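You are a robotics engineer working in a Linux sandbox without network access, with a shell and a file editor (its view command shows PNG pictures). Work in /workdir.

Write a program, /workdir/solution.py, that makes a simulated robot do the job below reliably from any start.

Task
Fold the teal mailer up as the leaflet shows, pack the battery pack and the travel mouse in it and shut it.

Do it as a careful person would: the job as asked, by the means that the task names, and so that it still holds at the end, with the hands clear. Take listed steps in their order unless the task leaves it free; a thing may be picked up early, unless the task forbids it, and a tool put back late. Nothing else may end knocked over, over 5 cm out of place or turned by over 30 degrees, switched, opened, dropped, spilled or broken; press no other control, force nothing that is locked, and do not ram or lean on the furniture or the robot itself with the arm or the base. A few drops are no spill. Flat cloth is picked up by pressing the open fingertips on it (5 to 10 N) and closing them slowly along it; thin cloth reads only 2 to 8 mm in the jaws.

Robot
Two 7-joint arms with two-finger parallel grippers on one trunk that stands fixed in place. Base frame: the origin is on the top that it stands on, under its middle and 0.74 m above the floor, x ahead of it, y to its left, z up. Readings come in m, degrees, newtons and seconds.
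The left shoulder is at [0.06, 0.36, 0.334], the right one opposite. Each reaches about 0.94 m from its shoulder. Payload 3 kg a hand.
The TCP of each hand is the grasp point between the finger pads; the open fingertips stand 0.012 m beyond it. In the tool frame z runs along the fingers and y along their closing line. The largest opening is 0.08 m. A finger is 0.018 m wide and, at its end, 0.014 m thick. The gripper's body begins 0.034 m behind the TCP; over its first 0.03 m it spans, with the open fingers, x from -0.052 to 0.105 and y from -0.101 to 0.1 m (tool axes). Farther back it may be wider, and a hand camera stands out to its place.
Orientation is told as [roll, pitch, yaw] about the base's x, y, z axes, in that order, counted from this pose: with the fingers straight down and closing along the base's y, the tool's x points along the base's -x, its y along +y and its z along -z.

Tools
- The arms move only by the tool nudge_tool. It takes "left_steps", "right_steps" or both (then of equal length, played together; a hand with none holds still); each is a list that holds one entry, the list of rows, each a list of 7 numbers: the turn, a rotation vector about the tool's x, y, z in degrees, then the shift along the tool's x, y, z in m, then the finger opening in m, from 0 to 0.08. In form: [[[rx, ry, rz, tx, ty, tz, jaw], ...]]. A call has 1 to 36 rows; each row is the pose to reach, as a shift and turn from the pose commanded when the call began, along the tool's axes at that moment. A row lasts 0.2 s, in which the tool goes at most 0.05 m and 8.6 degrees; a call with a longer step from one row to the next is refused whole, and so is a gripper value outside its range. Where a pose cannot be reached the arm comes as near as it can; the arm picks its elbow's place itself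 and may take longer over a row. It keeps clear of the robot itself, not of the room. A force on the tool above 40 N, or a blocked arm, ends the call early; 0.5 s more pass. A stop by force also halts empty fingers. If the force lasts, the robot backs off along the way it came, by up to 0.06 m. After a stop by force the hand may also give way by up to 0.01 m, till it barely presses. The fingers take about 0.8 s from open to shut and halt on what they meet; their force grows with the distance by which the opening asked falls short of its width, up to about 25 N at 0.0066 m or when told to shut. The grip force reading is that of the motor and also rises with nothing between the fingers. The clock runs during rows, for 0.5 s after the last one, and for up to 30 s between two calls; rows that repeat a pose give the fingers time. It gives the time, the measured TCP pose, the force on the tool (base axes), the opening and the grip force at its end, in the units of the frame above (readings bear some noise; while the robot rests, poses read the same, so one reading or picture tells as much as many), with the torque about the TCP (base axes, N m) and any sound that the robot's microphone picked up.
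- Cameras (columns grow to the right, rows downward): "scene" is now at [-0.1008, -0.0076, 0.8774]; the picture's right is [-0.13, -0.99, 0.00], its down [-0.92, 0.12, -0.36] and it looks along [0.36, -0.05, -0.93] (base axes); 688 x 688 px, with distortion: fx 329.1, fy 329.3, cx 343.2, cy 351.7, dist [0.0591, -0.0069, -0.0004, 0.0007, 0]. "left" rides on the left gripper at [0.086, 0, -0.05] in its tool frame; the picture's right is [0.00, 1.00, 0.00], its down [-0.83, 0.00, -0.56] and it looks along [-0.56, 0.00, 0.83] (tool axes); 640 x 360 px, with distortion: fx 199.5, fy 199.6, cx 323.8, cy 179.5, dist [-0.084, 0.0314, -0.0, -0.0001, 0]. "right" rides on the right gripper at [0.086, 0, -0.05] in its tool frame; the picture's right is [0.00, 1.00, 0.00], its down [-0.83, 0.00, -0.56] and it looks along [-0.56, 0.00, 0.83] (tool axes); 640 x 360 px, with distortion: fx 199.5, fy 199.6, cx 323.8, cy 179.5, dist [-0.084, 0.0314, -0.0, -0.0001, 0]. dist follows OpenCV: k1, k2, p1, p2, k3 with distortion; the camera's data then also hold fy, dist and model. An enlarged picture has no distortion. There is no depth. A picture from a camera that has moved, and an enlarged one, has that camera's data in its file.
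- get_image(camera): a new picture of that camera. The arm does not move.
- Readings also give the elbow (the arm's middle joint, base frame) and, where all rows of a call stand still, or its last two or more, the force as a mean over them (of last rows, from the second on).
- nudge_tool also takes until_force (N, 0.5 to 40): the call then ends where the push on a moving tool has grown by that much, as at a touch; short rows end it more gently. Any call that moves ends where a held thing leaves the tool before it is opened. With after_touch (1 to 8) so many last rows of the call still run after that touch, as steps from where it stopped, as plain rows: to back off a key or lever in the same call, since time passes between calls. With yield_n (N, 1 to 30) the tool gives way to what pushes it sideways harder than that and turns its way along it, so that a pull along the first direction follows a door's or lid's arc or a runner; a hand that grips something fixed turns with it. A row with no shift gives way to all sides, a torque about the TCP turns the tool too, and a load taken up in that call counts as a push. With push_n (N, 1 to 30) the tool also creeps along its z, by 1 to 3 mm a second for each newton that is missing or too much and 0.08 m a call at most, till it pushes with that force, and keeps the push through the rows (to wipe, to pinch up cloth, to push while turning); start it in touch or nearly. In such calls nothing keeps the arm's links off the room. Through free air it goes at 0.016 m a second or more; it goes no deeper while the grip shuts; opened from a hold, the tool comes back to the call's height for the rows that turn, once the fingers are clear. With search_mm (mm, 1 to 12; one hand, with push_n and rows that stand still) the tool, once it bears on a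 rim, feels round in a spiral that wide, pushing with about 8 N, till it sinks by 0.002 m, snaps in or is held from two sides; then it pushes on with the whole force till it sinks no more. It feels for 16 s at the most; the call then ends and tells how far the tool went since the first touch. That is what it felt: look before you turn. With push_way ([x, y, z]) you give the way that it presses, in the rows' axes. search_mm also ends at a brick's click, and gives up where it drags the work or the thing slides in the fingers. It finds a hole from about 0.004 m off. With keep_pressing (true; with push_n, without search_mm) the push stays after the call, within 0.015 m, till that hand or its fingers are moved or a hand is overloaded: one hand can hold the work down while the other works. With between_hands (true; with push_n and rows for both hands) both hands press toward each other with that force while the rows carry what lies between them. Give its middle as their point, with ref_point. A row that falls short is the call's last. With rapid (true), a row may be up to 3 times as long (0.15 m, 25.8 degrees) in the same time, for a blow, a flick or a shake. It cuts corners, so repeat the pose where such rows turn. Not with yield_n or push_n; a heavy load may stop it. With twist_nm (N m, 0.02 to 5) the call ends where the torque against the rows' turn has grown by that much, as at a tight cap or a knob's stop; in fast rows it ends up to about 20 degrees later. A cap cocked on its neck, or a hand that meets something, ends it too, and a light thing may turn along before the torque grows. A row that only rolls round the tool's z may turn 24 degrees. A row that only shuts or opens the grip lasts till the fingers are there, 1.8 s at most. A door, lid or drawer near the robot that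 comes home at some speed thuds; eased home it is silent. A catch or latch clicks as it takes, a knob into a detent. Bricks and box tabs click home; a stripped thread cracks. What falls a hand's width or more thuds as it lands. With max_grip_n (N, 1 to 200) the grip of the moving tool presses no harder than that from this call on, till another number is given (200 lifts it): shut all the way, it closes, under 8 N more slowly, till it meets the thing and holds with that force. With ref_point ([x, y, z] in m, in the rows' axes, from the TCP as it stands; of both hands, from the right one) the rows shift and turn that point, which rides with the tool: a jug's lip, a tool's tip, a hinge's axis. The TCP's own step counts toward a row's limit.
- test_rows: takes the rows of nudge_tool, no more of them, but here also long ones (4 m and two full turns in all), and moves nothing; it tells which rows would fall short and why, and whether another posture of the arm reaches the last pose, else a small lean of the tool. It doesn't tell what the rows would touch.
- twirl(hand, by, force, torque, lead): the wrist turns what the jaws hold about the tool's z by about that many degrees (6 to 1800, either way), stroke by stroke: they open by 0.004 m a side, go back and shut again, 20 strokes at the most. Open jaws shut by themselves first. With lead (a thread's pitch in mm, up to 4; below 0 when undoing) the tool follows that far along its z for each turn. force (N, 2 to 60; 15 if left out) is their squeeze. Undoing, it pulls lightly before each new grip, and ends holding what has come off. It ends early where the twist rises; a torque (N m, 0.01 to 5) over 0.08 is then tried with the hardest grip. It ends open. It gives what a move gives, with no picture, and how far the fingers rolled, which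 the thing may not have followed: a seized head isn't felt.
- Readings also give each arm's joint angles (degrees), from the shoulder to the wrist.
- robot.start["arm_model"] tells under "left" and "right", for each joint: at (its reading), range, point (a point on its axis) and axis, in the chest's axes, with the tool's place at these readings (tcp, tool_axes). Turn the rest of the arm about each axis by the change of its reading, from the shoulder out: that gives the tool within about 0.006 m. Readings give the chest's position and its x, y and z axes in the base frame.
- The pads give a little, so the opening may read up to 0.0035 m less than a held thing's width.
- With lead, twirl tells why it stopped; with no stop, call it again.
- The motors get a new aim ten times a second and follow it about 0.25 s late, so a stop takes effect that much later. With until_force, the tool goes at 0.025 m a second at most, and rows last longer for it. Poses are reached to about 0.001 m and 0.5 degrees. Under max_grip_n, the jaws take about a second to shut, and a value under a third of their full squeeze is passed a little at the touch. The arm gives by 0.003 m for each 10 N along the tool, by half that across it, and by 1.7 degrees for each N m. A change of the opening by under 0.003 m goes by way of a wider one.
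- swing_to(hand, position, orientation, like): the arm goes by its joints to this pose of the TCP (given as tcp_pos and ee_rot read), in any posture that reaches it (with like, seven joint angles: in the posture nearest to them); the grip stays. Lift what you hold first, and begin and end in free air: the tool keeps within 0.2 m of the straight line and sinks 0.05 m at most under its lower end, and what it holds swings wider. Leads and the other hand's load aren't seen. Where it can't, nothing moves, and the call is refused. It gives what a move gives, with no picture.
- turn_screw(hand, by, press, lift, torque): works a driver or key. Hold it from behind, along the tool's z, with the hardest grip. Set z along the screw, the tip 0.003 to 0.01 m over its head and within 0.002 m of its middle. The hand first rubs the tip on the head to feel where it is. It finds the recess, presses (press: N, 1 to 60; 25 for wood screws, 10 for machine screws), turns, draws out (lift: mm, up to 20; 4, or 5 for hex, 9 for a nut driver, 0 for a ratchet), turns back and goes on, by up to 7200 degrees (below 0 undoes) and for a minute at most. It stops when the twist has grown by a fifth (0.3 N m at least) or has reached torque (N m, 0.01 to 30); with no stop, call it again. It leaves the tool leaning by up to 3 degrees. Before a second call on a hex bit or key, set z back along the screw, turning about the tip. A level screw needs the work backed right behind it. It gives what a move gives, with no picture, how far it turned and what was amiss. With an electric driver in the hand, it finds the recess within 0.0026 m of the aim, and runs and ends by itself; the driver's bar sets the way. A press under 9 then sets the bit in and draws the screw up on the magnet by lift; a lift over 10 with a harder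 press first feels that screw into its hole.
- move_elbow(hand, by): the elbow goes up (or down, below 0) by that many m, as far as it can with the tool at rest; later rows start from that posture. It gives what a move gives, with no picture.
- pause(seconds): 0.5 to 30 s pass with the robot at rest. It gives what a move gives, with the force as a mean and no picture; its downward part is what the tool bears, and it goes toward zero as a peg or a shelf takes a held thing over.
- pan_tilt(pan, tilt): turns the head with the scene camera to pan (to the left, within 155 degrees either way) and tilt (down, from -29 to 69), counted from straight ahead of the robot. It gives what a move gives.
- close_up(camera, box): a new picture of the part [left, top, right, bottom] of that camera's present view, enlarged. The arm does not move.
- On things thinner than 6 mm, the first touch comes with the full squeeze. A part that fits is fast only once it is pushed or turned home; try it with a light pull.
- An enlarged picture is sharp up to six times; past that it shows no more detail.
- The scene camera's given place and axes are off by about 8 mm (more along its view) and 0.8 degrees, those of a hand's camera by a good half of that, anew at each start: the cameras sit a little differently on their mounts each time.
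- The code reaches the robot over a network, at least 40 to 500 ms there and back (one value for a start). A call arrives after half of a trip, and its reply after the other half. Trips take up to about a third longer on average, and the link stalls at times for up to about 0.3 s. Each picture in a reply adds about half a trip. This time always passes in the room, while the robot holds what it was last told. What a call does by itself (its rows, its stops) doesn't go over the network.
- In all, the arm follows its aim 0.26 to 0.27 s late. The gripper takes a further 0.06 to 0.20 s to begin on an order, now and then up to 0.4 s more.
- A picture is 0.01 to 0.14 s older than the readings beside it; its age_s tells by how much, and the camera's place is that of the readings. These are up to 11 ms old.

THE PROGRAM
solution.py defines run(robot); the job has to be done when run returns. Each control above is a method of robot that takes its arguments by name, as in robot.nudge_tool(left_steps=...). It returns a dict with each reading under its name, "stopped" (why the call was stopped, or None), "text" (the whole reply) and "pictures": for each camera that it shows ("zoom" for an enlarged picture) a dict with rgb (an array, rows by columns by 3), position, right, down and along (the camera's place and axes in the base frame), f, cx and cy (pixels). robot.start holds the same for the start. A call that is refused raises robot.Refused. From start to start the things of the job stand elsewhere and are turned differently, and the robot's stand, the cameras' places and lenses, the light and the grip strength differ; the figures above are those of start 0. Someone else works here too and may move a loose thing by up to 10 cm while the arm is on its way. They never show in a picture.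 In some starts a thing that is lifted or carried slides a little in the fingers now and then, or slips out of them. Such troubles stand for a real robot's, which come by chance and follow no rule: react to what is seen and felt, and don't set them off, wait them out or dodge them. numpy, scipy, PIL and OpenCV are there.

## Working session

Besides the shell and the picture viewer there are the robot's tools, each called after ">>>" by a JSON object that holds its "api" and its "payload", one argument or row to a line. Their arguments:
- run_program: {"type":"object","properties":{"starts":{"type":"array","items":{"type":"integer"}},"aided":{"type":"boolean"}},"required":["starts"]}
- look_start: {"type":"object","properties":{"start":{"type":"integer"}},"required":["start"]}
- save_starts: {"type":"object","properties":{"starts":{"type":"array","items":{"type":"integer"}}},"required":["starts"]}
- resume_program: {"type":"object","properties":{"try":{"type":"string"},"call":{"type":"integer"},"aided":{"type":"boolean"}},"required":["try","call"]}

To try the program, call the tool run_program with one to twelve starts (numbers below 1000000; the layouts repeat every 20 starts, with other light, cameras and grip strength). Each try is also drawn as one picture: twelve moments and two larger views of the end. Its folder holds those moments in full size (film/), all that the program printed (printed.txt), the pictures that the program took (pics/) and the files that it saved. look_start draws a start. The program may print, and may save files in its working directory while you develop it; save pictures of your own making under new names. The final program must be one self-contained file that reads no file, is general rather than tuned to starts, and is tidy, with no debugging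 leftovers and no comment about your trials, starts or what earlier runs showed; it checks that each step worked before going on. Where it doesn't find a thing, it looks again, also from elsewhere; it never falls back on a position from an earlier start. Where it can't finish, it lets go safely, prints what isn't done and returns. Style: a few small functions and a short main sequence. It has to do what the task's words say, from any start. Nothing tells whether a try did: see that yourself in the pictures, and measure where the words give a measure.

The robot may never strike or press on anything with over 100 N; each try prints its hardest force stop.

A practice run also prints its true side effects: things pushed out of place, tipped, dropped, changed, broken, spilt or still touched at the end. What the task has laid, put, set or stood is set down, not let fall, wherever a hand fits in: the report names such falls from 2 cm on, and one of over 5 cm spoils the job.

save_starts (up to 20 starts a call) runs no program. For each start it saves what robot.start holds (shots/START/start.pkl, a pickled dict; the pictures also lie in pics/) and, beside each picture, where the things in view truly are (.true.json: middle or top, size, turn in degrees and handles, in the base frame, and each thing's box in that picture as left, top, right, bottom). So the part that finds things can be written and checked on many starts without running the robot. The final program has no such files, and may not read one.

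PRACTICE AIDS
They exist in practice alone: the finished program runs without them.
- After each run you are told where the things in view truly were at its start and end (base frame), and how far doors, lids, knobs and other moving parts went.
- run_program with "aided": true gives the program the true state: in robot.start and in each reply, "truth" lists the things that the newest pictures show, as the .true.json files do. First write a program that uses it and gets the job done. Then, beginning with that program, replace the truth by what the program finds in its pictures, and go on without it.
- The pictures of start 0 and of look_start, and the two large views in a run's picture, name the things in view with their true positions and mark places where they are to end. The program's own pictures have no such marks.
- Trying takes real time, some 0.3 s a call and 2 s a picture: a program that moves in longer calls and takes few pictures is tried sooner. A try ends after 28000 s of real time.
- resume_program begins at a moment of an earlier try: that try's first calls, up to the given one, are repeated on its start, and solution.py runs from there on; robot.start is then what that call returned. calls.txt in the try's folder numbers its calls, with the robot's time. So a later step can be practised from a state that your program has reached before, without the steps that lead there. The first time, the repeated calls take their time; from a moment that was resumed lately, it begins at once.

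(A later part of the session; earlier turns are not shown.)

```bash
cd /workdir; cut -c1-200 runs/057_start0/printed.txt | sed -n '38,120p'
```

```text
pressed t=312 l p[0.384, 0.0351, 0.209] d[0.8 0.7 2. ] F[2.7, 1.3, 7.1] g0.0025 q[  38   -2   -2  143   48   50 -125]
  p17 r BW=90 FW=88 LBE=88 lid=10 RBE=87 RFE=86 TF=-8  @[0.366, 0.074, 0.002] -125.0 tilt0
ear2 t=322 r p[0.3224, -0.0536, 0.0604] d[-1.7  0.2  3.6] F[-6.8, 1.7, 11.8] g0.0801 q[ 64  15 -20 150 -90   7 -10]
  p18 r BW=89 FW=88 LBE=88 lid=10 RBE=103 RFE=86 TF=-6  @[0.363, 0.074, 0.002] -123.0 tilt0
ear3 t=326 r p[0.3231, -0.0529, 0.0598] d[-1.5  0.4  5.5] F[-3.5, 3.3, 19.1] g0.0801 q[ 63  16 -20 149 -91   6  -9]
  p19 r BW=89 FW=88 LBE=88 lid=5 RBE=105 RFE=86  @[0.363, 0.074, 0.002] -123.0 tilt0
  p20 s BW=89 FW=88 LBE=88 lid=-6 RBE=105 RFE=86  @[0.364, 0.073, 0.002] -124.0 tilt0
90 t=343 l p[0.4147, 0.1669, 0.1218] d[ 0.2 -0.5 -1.6] F[-0.6, 1.4, 0.2] g0.0 q[  6   1  22 156  -1  23  -4]
  p21 l LBE=89 LFE=89 LIW=4 LOW=86 LWT=4 RBE=106 RFE=86  @[0.364, 0.073, 0.002] -123.0 tilt0
over t=349 l p[0.3934, 0.1356, 0.0742] d[-0.7 -0.9 -0.4] F[0.3, 0.6, 1.8] g0.06 q[ 11  11  20 155 -14  16  10]
  p22 l LBE=90 LFE=90 LIW=24 LOW=90 LWT=70 RBE=107 RFE=86  @[0.363, 0.072, 0.002] -122.0 tilt0
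145 t=353 l p[0.3964, 0.1413, 0.0394] d[-1.2 -0.4 -0.2] F[-1.4, -1.9, 1.4] g0.0335 q[ 15  18  13 153 -21  10  15]
  p23 l FW=88 LBE=90 LFE=90 LIW=46 LOW=90 LWT=99 RBE=107 RFE=86  @[0.363, 0.072, 0.002] -122.0 tilt0
  p24 s BW=91 FW=88 LFE=90 LIW=46 LOW=90 LWT=99 RBE=107 RFE=86  @[0.363, 0.072, 0.002] -122.0 tilt0
jaw t=357 l p[0.3963, 0.145, 0.0409] d[-0.4 -0.6 -0.1] F[-1.2, -2.0, -0.4] g0.024 q[ 15  17  13 154 -21  10  15]
  p25 l FW=88 LFE=90 LIW=57 LOW=90 LWT=99 RBE=107 RFE=86  @[0.362, 0.072, 0.002] -121.0 tilt0
jaw t=360 l p[0.3988, 0.1504, 0.0423] d[-1.4 -0.7  0.3] F[-3.1, -1.5, 5.8] g0.0154 q[ -9  20  33 154  -6  11  -3]
  p26 l FW=88 LFE=89 LIW=87 LOW=89 LWT=81 RBE=108 RFE=86  @[0.362, 0.071, 0.002] -121.0 tilt0
sq t=363 l p[0.3985, 0.1494, 0.043] d[-1.7 -1.7  2. ] F[-4.9, -3.2, 8.6] g0.0156 q[ 13  17  15 154 -18  11  13]
  p27 l FW=88 LFE=89 LIW=88 LOW=89 LWT=80 RBE=108 RFE=86  @[0.362, 0.071, 0.002] -121.0 tilt0
jaw t=366 l p[0.3958, 0.1453, 0.0406] d[-0.9 -0.3 -0.4] F[-0.5, -1.2, -0.3] g0.0246 q[ 16  17  12 154 -21  10  16]
  p28 l FW=87 LFE=90 LIW=76 LOW=90 LWT=81 RBE=108 RFE=86  @[0.362, 0.071, 0.002] -121.0 tilt0
jaw t=371 l p[0.3994, 0.1502, 0.0417] d[-0.8 -1.  -0.4] F[-0.1, -2.7, -0.2] g0.0146 q[-12  21  36 154  -5  11  -5]
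  p29 l FW=87 LFE=89 LIW=94 LOW=89 LWT=76 RBE=109 RFE=86  @[0.362, 0.071, 0.002] -121.0 tilt0
sq t=374 l p[0.3991, 0.1491, 0.0422] d[-1.1 -2.   1.2] F[-1.0, -3.3, 7.8] g0.0136 q[ 13  17  14 154 -18  10  12]
  p30 l FW=87 LFE=89 LIW=97 LOW=89 LWT=74 RBE=109 RFE=86  @[0.362, 0.071, 0.002] -121.0 tilt0
jaw t=377 l p[0.395, 0.1458, 0.0404] d[-1.7  0.2 -0.6] F[0.2, 1.0, 0.2] g0.0244 q[ 17  17  11 154 -20  10  16]
  p31 l FW=87 LFE=89 LIW=82 LOW=88 LWT=76 RBE=109 RFE=86  @[0.362, 0.071, 0.002] -121.0 tilt0
jaw t=381 l p[0.399, 0.15, 0.0416] d[-1.3 -1.2 -0.7] F[-0.5, -4.2, 0.5] g0.0149 q[-15  22  38 154  -2  11  -8]
  p32 l FW=87 LFE=89 LIW=97 LOW=89 LWT=74 RBE=111 RFE=86  @[0.362, 0.07, 0.002] -121.0 tilt0
sq t=384 l p[0.3989, 0.1489, 0.0426] d[-1.3 -2.2  1.6] F[-5.2, -5.0, 8.0] g0.0126 q[ 14  17  13 154 -17  10  12]
  p33 l FW=87 LFE=89 LIW=100 LOW=89 LWT=73 RBE=110 RFE=86  @[0.362, 0.07, 0.002] -121.0 tilt0
jaw t=387 l p[0.3962, 0.145, 0.0408] d[-0.5 -0.6 -0.2] F[0.3, 0.2, -0.2] g0.0243 q[ 18  17  11 154 -19  10  15]
  p34 l FW=86 LFE=89 LIW=87 LOW=88 LWT=71 RBE=110 RFE=86  @[0.363, 0.07, 0.002] -121.0 tilt0
jaw t=391 l p[0.399, 0.1496, 0.0411] d[-1.3 -1.6 -1.2] F[-2.0, -2.0, 0.6] g0.0139 q[-15  22  38 154  -1  11  -9]
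  p35 l FW=86 LFE=89 LIW=105 LOW=90 LWT=70 RBE=112 RFE=86  @[0.362, 0.069, 0.002] -121.0 tilt0
sq t=394 l p[0.3998, 0.1499, 0.0421] d[-0.4 -1.2  1.1] F[-0.6, -2.0, 2.7] g0.009 q[ 17  17  11 154 -18  10  13]
  p36 l FW=86 LFE=90 LIW=111 LOW=90 LWT=70 RBE=111 RFE=86  @[0.363, 0.07, 0.002] -121.0 tilt0
  p37 s BW=82 FW=86 LFE=90 LIW=110 LOW=90 LWT=70 lid=-5 RBE=87 RFE=86  @[0.362, 0.071, 0.002] -122.0 tilt0
loose t=402 l p[0.4008, 0.1511, 0.0374] d[0.6 0.  0.4] F[0.9, -0.4, 2.0] g0.014 q[ 17  18  10 154 -19   9  13]
  p38 l BW=82 FW=86 LFE=90 LIW=102 LOW=90 LWT=71 lid=-5 RBE=87 RFE=86  @[0.364, 0.074, 0.002] -122.0 tilt0
palm t=405 l p[0.4005, 0.1504, 0.03] d[-0.3  0.3  2.9] F[-2.0, 1.9, 9.6] g0.0145 q[ 19  19   8 153 -20   8  14]
  p39 l BW=82 FW=86 LFE=90 LIW=102 LOW=90 LWT=71 lid=-5 RBE=87 RFE=86  @[0.363, 0.073, 0.002] -122.0 tilt0
palm t=408 l p[0.4008, 0.1503, 0.0297] d[-0.8  0.6  7.8] F[-5.1, 3.6, 26.1] g0.0145 q[ 19  19   8 153 -20   8  14]
  p40 l BW=82 FW=86 LFE=90 LIW=102 LOW=90 LWT=71 lid=-5 RBE=87 RFE=86  @[0.363, 0.073, 0.002] -122.0 tilt0
  p41 l BW=82 FW=86 LFE=90 LIW=102 LOW=90 LWT=71 lid=-5 RBE=87 RFE=86  @[0.363, 0.073, 0.002] -122.0 tilt0
```

```bash
cd /workdir; cut -c1-200 runs/057_start20/printed.txt | sed -n '28,39p'; echo; cut -c1-200 runs/057_start0/printed.txt | sed -n '28,39p'; grep -h -A3 "^low" runs/05[0-6]*/printed.txt | cut -c1-160; cat dev/calls.sh; sh dev/calls.sh 45 057_start20 | cut -c1-150
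```

```text
  p12 l FW=82 LBE=88 LFE=87 RBE=88 RFE=87  @[0.364, 0.071, 0.033] -125.0 tilt9
  p13 l FW=90 LBE=88 LFE=87 LIW=4 LOW=8 LWT=4 RBE=88 RFE=87  @[0.365, 0.072, 0.002] -125.0 tilt0
up t=268 l p[0.4223, 0.1603, 0.1169] d[ 0.4  0.2 -0.9] F[1.1, 1.0, 0.4] g0.0001 q[-15  10  34 145  42  45  39]
  p14 l FW=90 LBE=88 LFE=89 LIW=6 LOW=85 LWT=7 RBE=88 RFE=87  @[0.365, 0.072, 0.002] -125.0 tilt0
  p15 l FW=91 LBE=88 LFE=88 LOW=42 RBE=88 RFE=87  @[0.365, 0.072, 0.002] -125.0 tilt0
  p16 s FW=88 LBE=88 LFE=88 LOW=42 RBE=88 RFE=87  @[0.365, 0.072, 0.002] -125.0 tilt0
low t=296 l p[0.5568, -0.0813, 0.0135] d[0.6 0.  0.2] F[-0.4, -0.7, 1.1] g0.0698 q[ 40  48   2  95  -2  40 -82]
push t=299 l p[0.549, -0.0746, 0.0145] d[ 0.8 -0.2  0.1] F[5.3, -1.1, 0.2] g0.0702 q[ 40  47   2  98  -3  38 -82]
lifted t=302 l p[0.5543, -0.0789, 0.0553] d[ 0.4 -0.1  0. ] F[2.1, -0.7, -0.4] g0.0699 q[ 38  62   4  59   0  89 -84]
raised t=309 l p[0.3582, 0.0595, 0.2068] d[0. 0. 0.] F[0.5, 0.3, -0.2] g0.0699 q[ 37 -10   9 150   2  39 -82]
pressed t=315 l p[0.379, 0.0357, 0.1926] d[ 0.1 -0.1  0.2] F[0.4, -1.0, 0.8] g0.0 q[  39    0   -3  143   50   49 -127]
  p17 r FW=88 LBE=88 LFE=88 LOW=41 RBE=88 RFE=87  @[0.364, 0.073, 0.002] -125.0 tilt0

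  p12 l FW=81 LBE=88 LFE=88 RBE=87 RFE=86  @[0.366, 0.072, 0.033] -125.0 tilt9
  p13 l FW=90 LBE=88 LFE=88 LIW=4 LOW=8 LWT=4 RBE=87 RFE=86  @[0.367, 0.072, 0.002] -125.0 tilt0
up t=266 l p[0.4239, 0.1603, 0.119] d[0.4 0.2 1.2] F[-0.6, 0.4, 0.6] g0.0001 q[-16  10  34 145  42  46  39]
  p14 l FW=90 LBE=88 LFE=89 LIW=6 LOW=85 LWT=7 RBE=87 RFE=86  @[0.367, 0.072, 0.002] -125.0 tilt0
  p15 l FW=90 LBE=88 LFE=88 LOW=41 RBE=87 RFE=86  @[0.367, 0.072, 0.002] -125.0 tilt0
  p16 s FW=88 LBE=88 LFE=88 LOW=41 RBE=87 RFE=86  @[0.367, 0.072, 0.002] -125.0 tilt0
low t=293 l p[0.5587, -0.0821, 0.0133] d[ 0.3 -1.1 -0. ] F[0.1, 0.4, 0.0] g0.0696 q[ 39  49   3  94  -3  40 -82]
push t=296 l p[0.5502, -0.0754, 0.0138] d[ 0.6 -0.1  0.1] F[3.7, -0.9, 0.1] g0.0706 q[ 39  47   3  98  -3  38 -82]
lifted t=299 l p[0.5558, -0.0793, 0.0557] d[ 0.6 -0.2  0.1] F[3.4, -0.9, -0.6] g0.0702 q[ 38  63   4  58  -1  89 -84]
raised t=306 l p[0.3589, 0.0588, 0.2076] d[0. 0. 0.] F[1.4, -0.6, 0.3] g0.0699 q[ 36 -10   9 150   3  40 -82]
pressed t=312 l p[0.384, 0.0351, 0.209] d[0.8 0.7 2. ] F[2.7, 1.3, 7.1] g0.0025 q[  38   -2   -2  143   48   50 -125]
  p17 r BW=90 FW=88 LBE=88 lid=10 RBE=87 RFE=86 TF=-8  @[0.366, 0.074, 0.002] -125.0 tilt0
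low t=306 l p[0.527, -0.0836, 0.0138] d[0.8 0.4 0.5] F[0.4, -0.6, 1.0] g0.07 q[ 41  46   3 101  -2  37 -81]
push t=309 l p[0.5189, -0.0775, 0.0141] d[0. 0. 0.] F[4.3, -1.7, 0.2] g0.0707 q[ 41  44   3 103  -3  35 -80]
lifted t=312 l p[0.5244, -0.0828, 0.0552] d[0. 0. 0.] F[1.3, -0.5, 0.8] g0.0699 q[ 40  57   5  69   0  84 -83]
raised t=318 l p[0.3293, 0.0596, 0.2071] d[-0.2  0.8 -0.2] F[0.3, -0.6, 0.2] g0.07 q[ 39 -13  10 154   4  39 -80]
--
low t=290 l p[0.5286, -0.0798, 0.0137] d[-1.1  0.3  0.4] F[0.2, -0.1, 0.8] g0.0697 q[ 40  45   3 101  -2  37 -81]
push t=293 l p[0.5219, -0.0745, 0.0143] d[0. 0. 0.] F[5.0, -2.6, 0.6] g0.0705 q[ 40  44   3 103  -2  35 -80]
lifted t=296 l p[0.5274, -0.0785, 0.0564] d[0. 0. 0.] F[1.3, -1.3, -0.5] g0.0699 q[ 39  57   5  69   0  84 -82]
raised t=303 l p[0.3307, 0.0577, 0.2086] d[ 0.8 -0.8  1.3] F[0.8, -0.5, -0.4] g0.0698 q[ 38 -13  10 153   4  39 -80]
--
low t=319 l p[0.5263, -0.0834, 0.0134] d[-0.7  0.4  0.1] F[0.4, 0.1, 0.4] g0.0695 q[ 41  46   3 100  -2  37 -81]
push t=322 l p[0.5193, -0.0767, 0.015] d[0. 0. 0.] F[6.1, -2.1, -0.7] g0.0707 q[ 41  44   3 103  -3  36 -81]
lifted t=325 l p[0.5244, -0.0816, 0.0558] d[0. 0. 0.] F[2.4, -0.9, -0.1] g0.0705 q[ 39  57   5  70  -1  84 -83]
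raised t=332 l p[0.3305, 0.0577, 0.2085] d[ 0.3 -1.1  1.2] F[0.6, -1.5, 0.2] g0.0698 q[ 38 -13  10 153   3  40 -80]
--
low t=306 l p[0.5278, -0.0825, 0.0142] d[-0.6  0.6  0.9] F[-0.1, 0.0, 0.6] g0.0696 q[ 41  45   2 101  -3  37 -81]
push t=309 l p[0.5211, -0.0762, 0.0147] d[0. 0. 0.] F[4.3, -2.5, -0.8] g0.0706 q[ 41  44   2 103  -3  35 -80]
lifted t=312 l p[0.526, -0.0809, 0.0559] d[0. 0. 0.] F[2.1, -1.5, -0.1] g0.07 q[ 39  57   5  69   0  84 -83]
raised t=318 l p[0.3309, 0.0578, 0.2082] d[-0.  -0.8  0.9] F[0.2, -0.5, 0.5] g0.0697 q[ 38 -13  10 153   3  39 -80]
--
low t=327 l p[0.5283, -0.0815, 0.0138] d[-0.4  0.2  0.5] F[-0.3, -0.2, 0.5] g0.07 q[ 41  45   2 101  -2  37 -81]
push t=330 l p[0.5211, -0.0754, 0.0139] d[ 0.8 -0.2  0.1] F[5.1, -1.5, 0.3] g0.0704 q[ 41  44   2 103  -2  35 -81]
lifted t=334 l p[0.5272, -0.0799, 0.0561] d[ 0.3 -0.2  0.2] F[1.7, -1.1, 0.4] g0.0702 q[ 39  57   4  69   0  84 -83]
raised t=340 l p[0.3298, 0.0588, 0.2072] d[0. 0. 0.] F[0.9, 0.0, 0.4] g0.0699 q[ 39 -13  10 154   3  39 -79]
d=$(ls -d /workdir/runs/* | sort -V | tail -1); [ -n "$2" ] && d=/workdir/runs/$2; tail -n ${1:-30} $d/calls.txt | sed 's/nudge_tool/n/g; s/get_image/I/g; s/swing_to/S/g; s/ s / /g; s/\.[0-9] / /' | awk '{printf "%s:%s%s ", $1,$2,$3}'; echo
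155:397I 156:403S 157:405n 158:407n 159:409n 160:409I 161:412n 162:414n 163:414I 164:420n 165:420I 166:424n 167:424I 168:425I 169:427n 170:430n 171:43
```

```bash
cd /workdir; ls runs/057_start20/film runs/057_start20 | head -40; grep -n "" runs/057_start20/calls.txt | sed -n '108,125p' | cut -c1-140; cat dev/mont.py
```

```text
runs/057_start20:
calls.txt
film
film.png
p01.pkl
p01.png
p02.pkl
p02.png
p03.pkl
p03.png
p04.pkl
p04.png
p05.pkl
p05.png
p06.pkl
p06.png
p07.pkl
p07.png
p08.pkl
p08.png
p09.pkl
p09.png
p10.pkl
p10.png
p11.pkl
p11.png
p12.pkl
p12.png
p13.pkl
p13.png
p14.pkl
p14.png
p15.pkl
p15.png
p16.pkl
p16.png
p17.pkl
p17.png
p18.pkl
p18.png
108:108 311.7 s nudge_tool
109:109 313.1 s nudge_tool
110:110 315.3 s nudge_tool
111:111 315.7 s get_image
112:112 318.2 s nudge_tool
113:113 320.9 s nudge_tool
114:114 323.0 s nudge_tool
115:115 325.2 s nudge_tool
116:116 325.6 s get_image
117:117 327.7 s nudge_tool
118:118 329.6 s nudge_tool
119:119 329.9 s get_image
120:120 334.4 s nudge_tool
121:121 336.1 s nudge_tool
122:122 336.4 s get_image
123:123 339.8 s swing_to
124:124 342.1 s nudge_tool
125:125 347.0 s nudge_tool
import sys,glob,os
from PIL import Image,ImageDraw
# mont.py cols width names... (names relative to newest run unless they hold a slash)
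cols,w=int(sys.argv[1]),int(sys.argv[2]); d=os.environ.get('D') or sorted(glob.glob('/workdir/runs/*'),key=lambda s:int(os.path.basename(s).split('_')[0]))[-1]
fs=[]
for n in sys.argv[3:]: fs+=sorted(glob.glob(n if n.startswith(('/','runs')) else f'{d}/{n}'+('' if n.endswith('.png') else '.png')))
ims=[Image.open(f).convert('RGB') for f in fs]; ims=[i.resize((w,int(i.height*w/i.width)),Image.LANCZOS) for i in ims]
rows=[ims[i:i+cols] for i in range(0,len(ims),cols)]
W=Image.new('RGB',(w*cols,sum(max(i.height for i in r) for r in rows))); y=0;k=0
for r in rows:
    for j,i in enumerate(r):
        ImageDraw.Draw(i).text((4,2),os.path.basename(fs[k]),fill=(255,255,0)); k+=1; W.paste(i,(j*w,y))
    y+=max(i.height for i in r)
W.save('/workdir/pics/m.png')
```

```bash
cd /workdir; ls runs/057_start20/film; sed -n '98,110p' runs/057_start20/calls.txt; D=runs/057_start20 python dev/mont.py 2 560 p16 p17 p20 p52
```

```text
00_0s.png
01_22s.png
02_78s.png
03_101s.png
04_125s.png
05_159s.png
06_207s.png
07_251s.png
08_309s.png
09_358s.png
10_425s.png
11_483s.png
98 280.4 s swing_to
99 283.1 s nudge_tool
100 285.1 s nudge_tool
101 287.4 s nudge_tool
102 291.3 s swing_to
103 294.0 s nudge_tool
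104 295.8 s nudge_tool
105 299.1 s nudge_tool
106 302.4 s nudge_tool
107 308.8 s nudge_tool
108 311.7 s nudge_tool
109 313.1 s nudge_tool
110 315.3 s nudge_tool
```

View /workdir/pics/m.png

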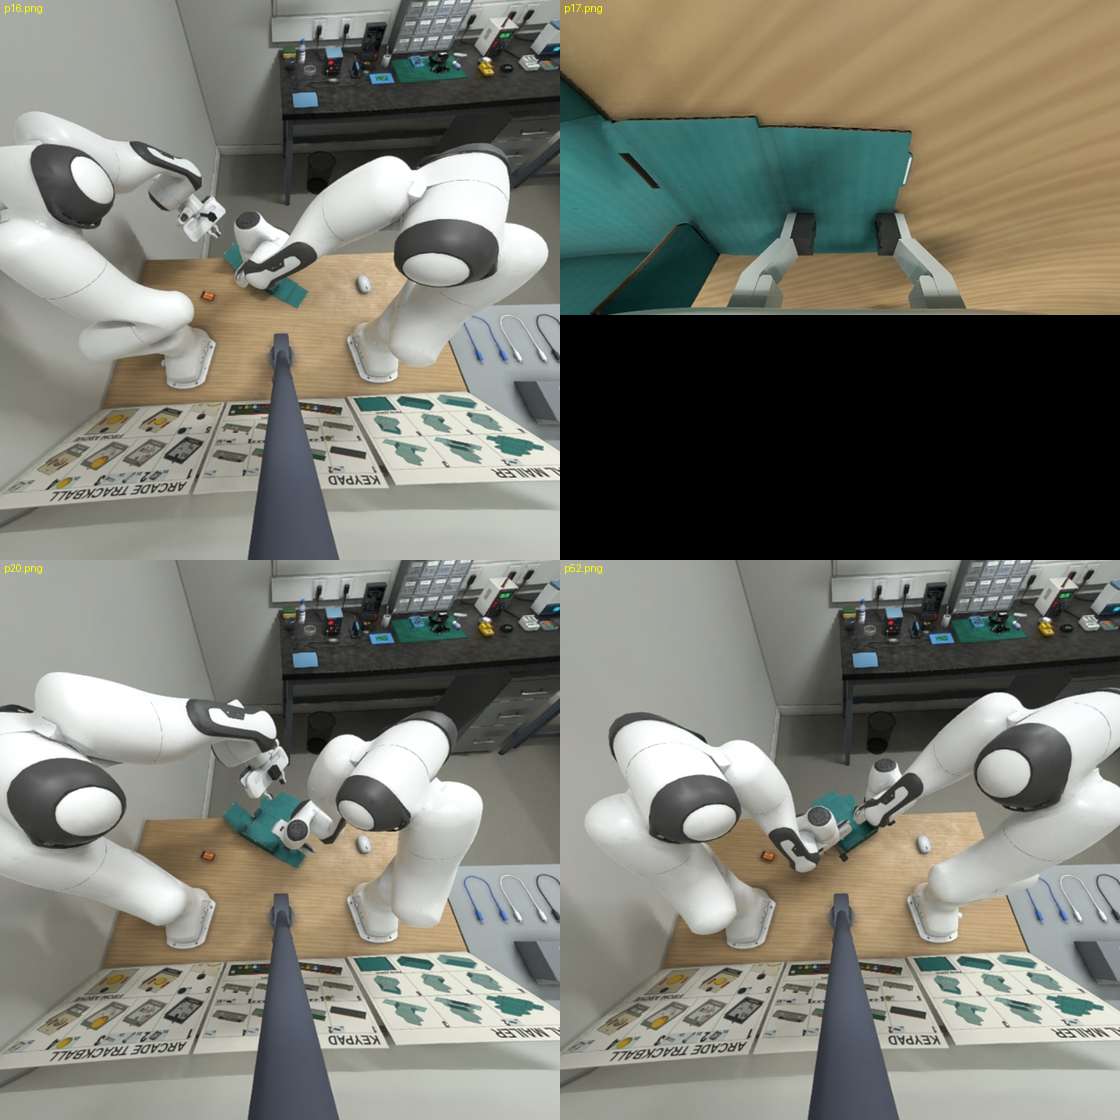

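```bash
cd /workdir; cat dev/mock.py; cat dev/dry.py; cat dev/d1.py; python - <<'E'
import json,pickle
d=pickle.load(open('runs/057_start0/p41.pkl','rb'))
for t in d['truth']:
    print(t)
s=pickle.load(open('shots/0/start.pkl','rb'))
print(s.keys()); print([ (j['range']) for j in s['arm_model']['left']['joints']] if 'joints' in s['arm_model']['left'] else s['arm_model']['left'])
for t in json.load(open('shots/0/pics/000_scene.true.json')) if 0 else []: print(t)
E
ls shots/0 shots/0/pics
```

```text
"""Kinematic dry run: follows the rows with IK, no physics."""
import sys,pickle,numpy as np
sys.path.insert(0,'/workdir/dev')
from kin import *
D=np.diag([-1.,1,-1])
class Mock:
    class Refused(Exception): pass
    def __init__(s):
        s.q={'left':np.array([1.7,-9.6,17.4,137.3,3.6,51.9,16.6]),'right':np.array([.4,-7.6,.9,130.5,.1,57.1,1.3])}
        s.T={h:fk(h,s.q[h])[:2] for h in s.q}; s.jaw={h:.08 for h in s.q}; s.t=0; s.log=[]; s.n=0; s.start=s.reply(); s.frames=[]
    def reply(s):
        r={'stopped':None,'text':'','time_s':s.t,'pictures':{}}
        for h in s.q:
            p,R=s.T[h]; r[h+'_tcp_pos']=p.round(4).tolist(); r[h+'_ee_rot']=Rot.from_matrix(R@D).as_euler('xyz',degrees=True).tolist()
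            r[h+'_contact_force']=np.random.randn(3)*0 if not getattr(s,'paused',0)%2==0 else -s.T[h][1][:,0]*-5; r[h+'_finger_gap']=s.jaw[h]; r[h+'_joint angles']=s.q[h].tolist(); r[h+'_grip_force']=0
        return r
    def to(s,h,p,R,q0=None):
        q0=s.q[h] if q0 is None else q0; home=np.array(q0,float); home[2]=0; home[4]*=.9
        q,e=ik(h,p,R,q0,it=80,pull=.03,home=home); s.q[h]=q; s.T[h]=(p,R); s.log.append((h,q,e,fk(h,q)[2][3]))
    def nudge_tool(s,left_steps=None,right_steps=None,**k):
        T0=dict(s.T); n=len((left_steps or right_steps)[0]); s.n+=1
        for i in range(n):
            for h,st in(('left',left_steps),('right',right_steps)):
                if st:
                    r=st[0][i];p,R=T0[h]; s.to(h,p+R@r[3:6],R@rv(np.radians(r[:3]))); s.jaw[h]=r[6]
            s.frames.append((dict(s.T),dict(s.jaw),dict(s.q)))
        s.t+=n*.2+.7; return s.reply()
    def swing_to(s,hand,position,orientation,like):
        s.to(hand,np.array(position),Rot.from_euler('xyz',orientation,degrees=True).as_matrix()@D,like); s.t+=3; s.n+=1
        s.frames.append((dict(s.T),dict(s.jaw),dict(s.q))); return s.reply()
    def pause(s,seconds): s.paused=getattr(s,'paused',0)+(seconds<2); s.t+=seconds; s.n+=1; return s.reply()
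    def report(s,tag):
        out=f'{tag:10s} t{s.t:4.0f} n{s.n}'
        for h in s.q:
            L=[l for l in s.log if l[0]==h]
            if not L: continue
            Q=np.array([l[1] for l in L]); E=np.array([l[3] for l in L])
            out+=f" | {h[0]} err{max(l[2] for l in L)*1e3:.0f} q4<{Q[:,3].max():.0f} q5 {Q[:,4].min():.0f}..{Q[:,4].max():.0f} q6 {Q[:,5].min():.0f}..{Q[:,5].max():.0f} q7 {Q[:,6].min():.0f}..{Q[:,6].max():.0f} ey{np.abs(E[:,1]).max():.2f}"
        out+=f' gap{min([hand_gap(f) for f in s.frames[::2]]+[1])*1e3:.0f}'
        print(out); s.log=[]; s.frames=[]
# hand as a point cloud (tool axes, mm above the tips)
def box_pts(x0,x1,y0,y1,z0,z1,n=12):
    g=[np.linspace(a,b,max(2,int((b-a)/n)+1)) for a,b in((x0,x1),(y0,y1),(z0,z1))]
    P=np.stack(np.meshgrid(*g),-1).reshape(-1,3); return P[(np.isin(P[:,0],(x0,x1)))|(np.isin(P[:,1],(y0,y1)))|(np.isin(P[:,2],(z0,z1)))]
def cyl(r,z0,z1): return np.array([[r*np.cos(a),r*np.sin(a),z] for a in np.arange(0,6.28,.3) for z in np.arange(z0,z1+1,15)])
BODY=np.vstack([box_pts(-23,23,-100,100,46,120),box_pts(-52,-30,-17,17,54,95),box_pts(73,105,-13,13,56,90),np.linspace([28,0,103],[80,0,78],6),cyl(44,115,250)])
def cloud(T,jaw):
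    j=jaw*500; P=np.vstack([BODY]+[box_pts(-9,9,*sorted((s*j,s*(j+14.5))),0,16,7) for s in(1,-1)]+[box_pts(-9,9,*sorted((s*(j+8),s*(j+27))),30,46,7) for s in(1,-1)])
    return T[0]+(P*[1,1,-1]+[0,0,12.3])@T[1].T*1e-3
from scipy.spatial import cKDTree
def hand_gap(f):
    T,j,q=f
    if np.linalg.norm(T['left'][0]-T['right'][0])>.4: return 1
    return cKDTree(cloud(T['left'],j['left'])).query(cloud(T['right'],j['right']))[0].min()
import sys; sys.path.insert(0,'/workdir/dev')
from mock import Mock
src=open('/workdir/dev/base.py').read()+open('/workdir/dev/steps.py').read()
exec(src)
def trace(*a,**k): pass
def peek(*a,**k): return {}
m=Mock(); rig=Rig(m)
exec(open(sys.argv[1]).read())
for c,y in(((.306,-.037),110),((.266,-.035),61),((.335,-.029),127)):
    stand_by(rig,*HANDS); m.report('-')
    fold_front_wall(rig,Frame(c,y)); m.report('fw')
stand_by(rig,*HANDS)
box=WORK['left']; fold_ears(rig,box,'left'); withdraw(rig,'right'); m.report('ears')
stand_by(rig,*HANDS)
raise_back_wall(rig,box,'left'); m.report('bw')
roll_side_wall(rig,box,'left'); pinch_side_wall(rig,box,'left'); m.report('roll')
stand_by(rig,'right'); box=WORK['right']; rig.go('left',by_side_wall('left')(box)); m.report('carry')
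crease_side_flap(rig,box,'right'); m.report('crease')
hold_wall_top(rig,box,'left'); m.report('top')
roll_side_wall(rig,box,'right'); pinch_side_wall(rig,box,'right'); m.report('roll')
{'name': 'teal mailer', 'centre': [0.363, 0.073, 0.002], 'size': [0.181, 0.108, 0.003], 'yaw': -122.0, 'tilt': 0, 'foot_top_z': [0.0, 0.003]}
{'name': 'battery pack', 'centre': [0.272, 0.32, 0.008], 'size': [0.054, 0.032, 0.016], 'yaw': -108.0, 'tilt': 0, 'foot_top_z': [0.0, 0.016]}
{'name': 'teal mailer inside', 'top': [0.367, 0.071, 0.003], 'size': [0.137, 0.081], 'yaw': -122.0}
{'name': 'teal mailer left inner wall', 'centre': [0.407, 0.142, 0.034], 'handles': [[0.405, 0.14, 0.013]], 'moves': 'turns', 'axis': [0.85, -0.53, 0.0], 'pivot': [0.408, 0.145, 0.063], 'now': 102.1, 'shut_open': [90.0, 0.0]}
{'name': 'teal mailer left outer wall', 'centre': [0.412, 0.15, 0.031], 'moves': 'turns', 'axis': [0.85, -0.53, 0.0], 'pivot': [0.412, 0.15, 0.002], 'now': 89.7, 'shut_open': [90.0, 0.0]}
{'name': 'teal mailer left front ear', 'centre': [0.383, 0.164, 0.031], 'handles': [[0.398, 0.155, 0.028]], 'moves': 'turns', 'axis': [0.05, -0.03, -1.0], 'pivot': [0.362, 0.177, 0.032], 'now': 89.5, 'shut_open': [90.0, 0.0]}
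{'name': 'teal mailer left wall top', 'centre': [0.41, 0.147, 0.062], 'moves': 'turns', 'axis': [0.85, -0.53, 0.0], 'pivot': [0.412, 0.15, 0.061], 'now': 71.4, 'shut_open': [90.0, 0.0]}
{'name': 'teal mailer front wall', 'centre': [0.316, 0.103, 0.031], 'moves': 'turns', 'axis': [0.53, 0.85, 0.0], 'pivot': [0.318, 0.102, 0.002], 'now': 86.3, 'shut_open': [90.0, 0.0]}
{'name': 'teal mailer back wall', 'centre': [0.412, 0.042, 0.031], 'moves': 'turns', 'axis': [-0.53, -0.85, 0.0], 'pivot': [0.409, 0.044, 0.002], 'now': 82.2, 'shut_open': [90.0, 0.0]}
{'name': 'teal mailer left lid wing', 'centre': [0.479, 0.12, 0.112], 'handles': [[0.492, 0.136, 0.122]], 'moves': 'turns', 'axis': [0.18, -0.11, 0.98], 'pivot': [0.467, 0.102, 0.11], 'now': 0.7, 'shut_open': [90.0, 0.0]}
{'name': 'teal mailer right lid wing', 'centre': [0.371, -0.051, 0.112], 'handles': [[0.362, -0.07, 0.123]], 'moves': 'turns', 'axis': [-0.18, 0.11, -0.98], 'pivot': [0.383, -0.033, 0.11], 'now': 1.1, 'shut_open': [90.0, 0.0]}
{'name': 'teal mailer lid', 'centre': [0.425, 0.034, 0.111], 'moves': 'turns', 'axis': [-0.53, -0.85, 0.0], 'pivot': [0.416, 0.04, 0.06], 'now': -4.6, 'shut_open': [90.0, 0.0]}
{'name': 'teal mailer right front ear', 'centre': [0.289, 0.015, 0.031], 'handles': [[0.304, 0.004, 0.028]], 'moves': 'turns', 'axis': [-0.05, 0.03, 1.0], 'pivot': [0.269, 0.029, 0.032], 'now': 86.1, 'shut_open': [90.0, 0.0]}
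{'name': 'teal mailer right back ear', 'centre': [0.345, -0.02, 0.033], 'handles': [[0.329, -0.011, 0.031]], 'moves': 'turns', 'axis': [-0.11, 0.07, -0.99], 'pivot': [0.366, -0.032, 0.032], 'now': 86.9, 'shut_open': [90.0, 0.0]}
{'name': 'teal mailer right inner wall', 'centre': [0.265, -0.084, 0.002], 'handles': [[0.253, -0.102, 0.002]], 'moves': 'turns', 'axis': [-0.85, 0.53, 0.0], 'pivot': [0.28, -0.059, 0.002], 'now': 0.3, 'shut_open': [90.0, 0.0]}
{'name': 'teal mailer right wall top', 'centre': [0.282, -0.057, 0.002], 'moves': 'turns', 'axis': [-0.85, 0.53, 0.0], 'pivot': [0.284, -0.054, 0.002], 'now': -0.3, 'shut_open': [90.0, 0.0]}
dict_keys(['stopped', 'text', 'time_s', 'left_tcp_pos', 'left_ee_rot', 'left_contact_force', 'left_ft_torque', 'left_finger_gap', 'left_grip_force', 'left_joint angles', 'left_elbow', 'right_tcp_pos', 'right_ee_rot', 'right_contact_force', 'right_ft_torque', 'right_finger_gap', 'right_grip_force', 'right_joint angles', 'right_elbow', 'chest position', 'chest axes', 'head pan, tilt', 'pictures', 'arm_model'])
{'at': [1.65, -9.62, 17.41, 137.31, 3.64, 51.93, 16.58], 'range': [[-164.0, 164.0], [-99.0, 99.0], [-164.0, 164.0], [6.0, 174.0], [-164.0, 164.0], [-33.0, 179.0], [-209.0, 119.0]], 'point': [[0.06, 0.36, 0.0], [0.06, 0.36, 0.0], [0.0072, 0.3615, 0.3116], [0.0841, 0.3346, 0.3247], [0.421, 0.2288, 0.1528], [0.421, 0.2288, 0.1528], [0.5053, 0.2037, 0.0458]], 'axis': [[0.0, 0.0, -1.0], [0.0288, 0.9996, 0.0], [0.1671, -0.0048, -0.9859], [0.3224, 0.9453, 0.05], [-0.7546, 0.2247, 0.6166], [0.2854, 0.9584, 0.0], [-0.0001, 0.0, 1.0]], 'slides': [False, False, False, False, False, False, False], 'tcp': [0.5053, 0.2037, -0.0542], 'tool_axes': [[-1.0, 0.0, -0.0001], [0.0, 1.0, 0.0], [0.0001, 0.0, -1.0]]}
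shots/0:
pics
start.pkl

shots/0/pics:
000_left.json
000_left.png
000_left.true.json
000_right.json
000_right.png
000_right.true.json
000_scene.json
000_scene.png
000_scene.true.json
```

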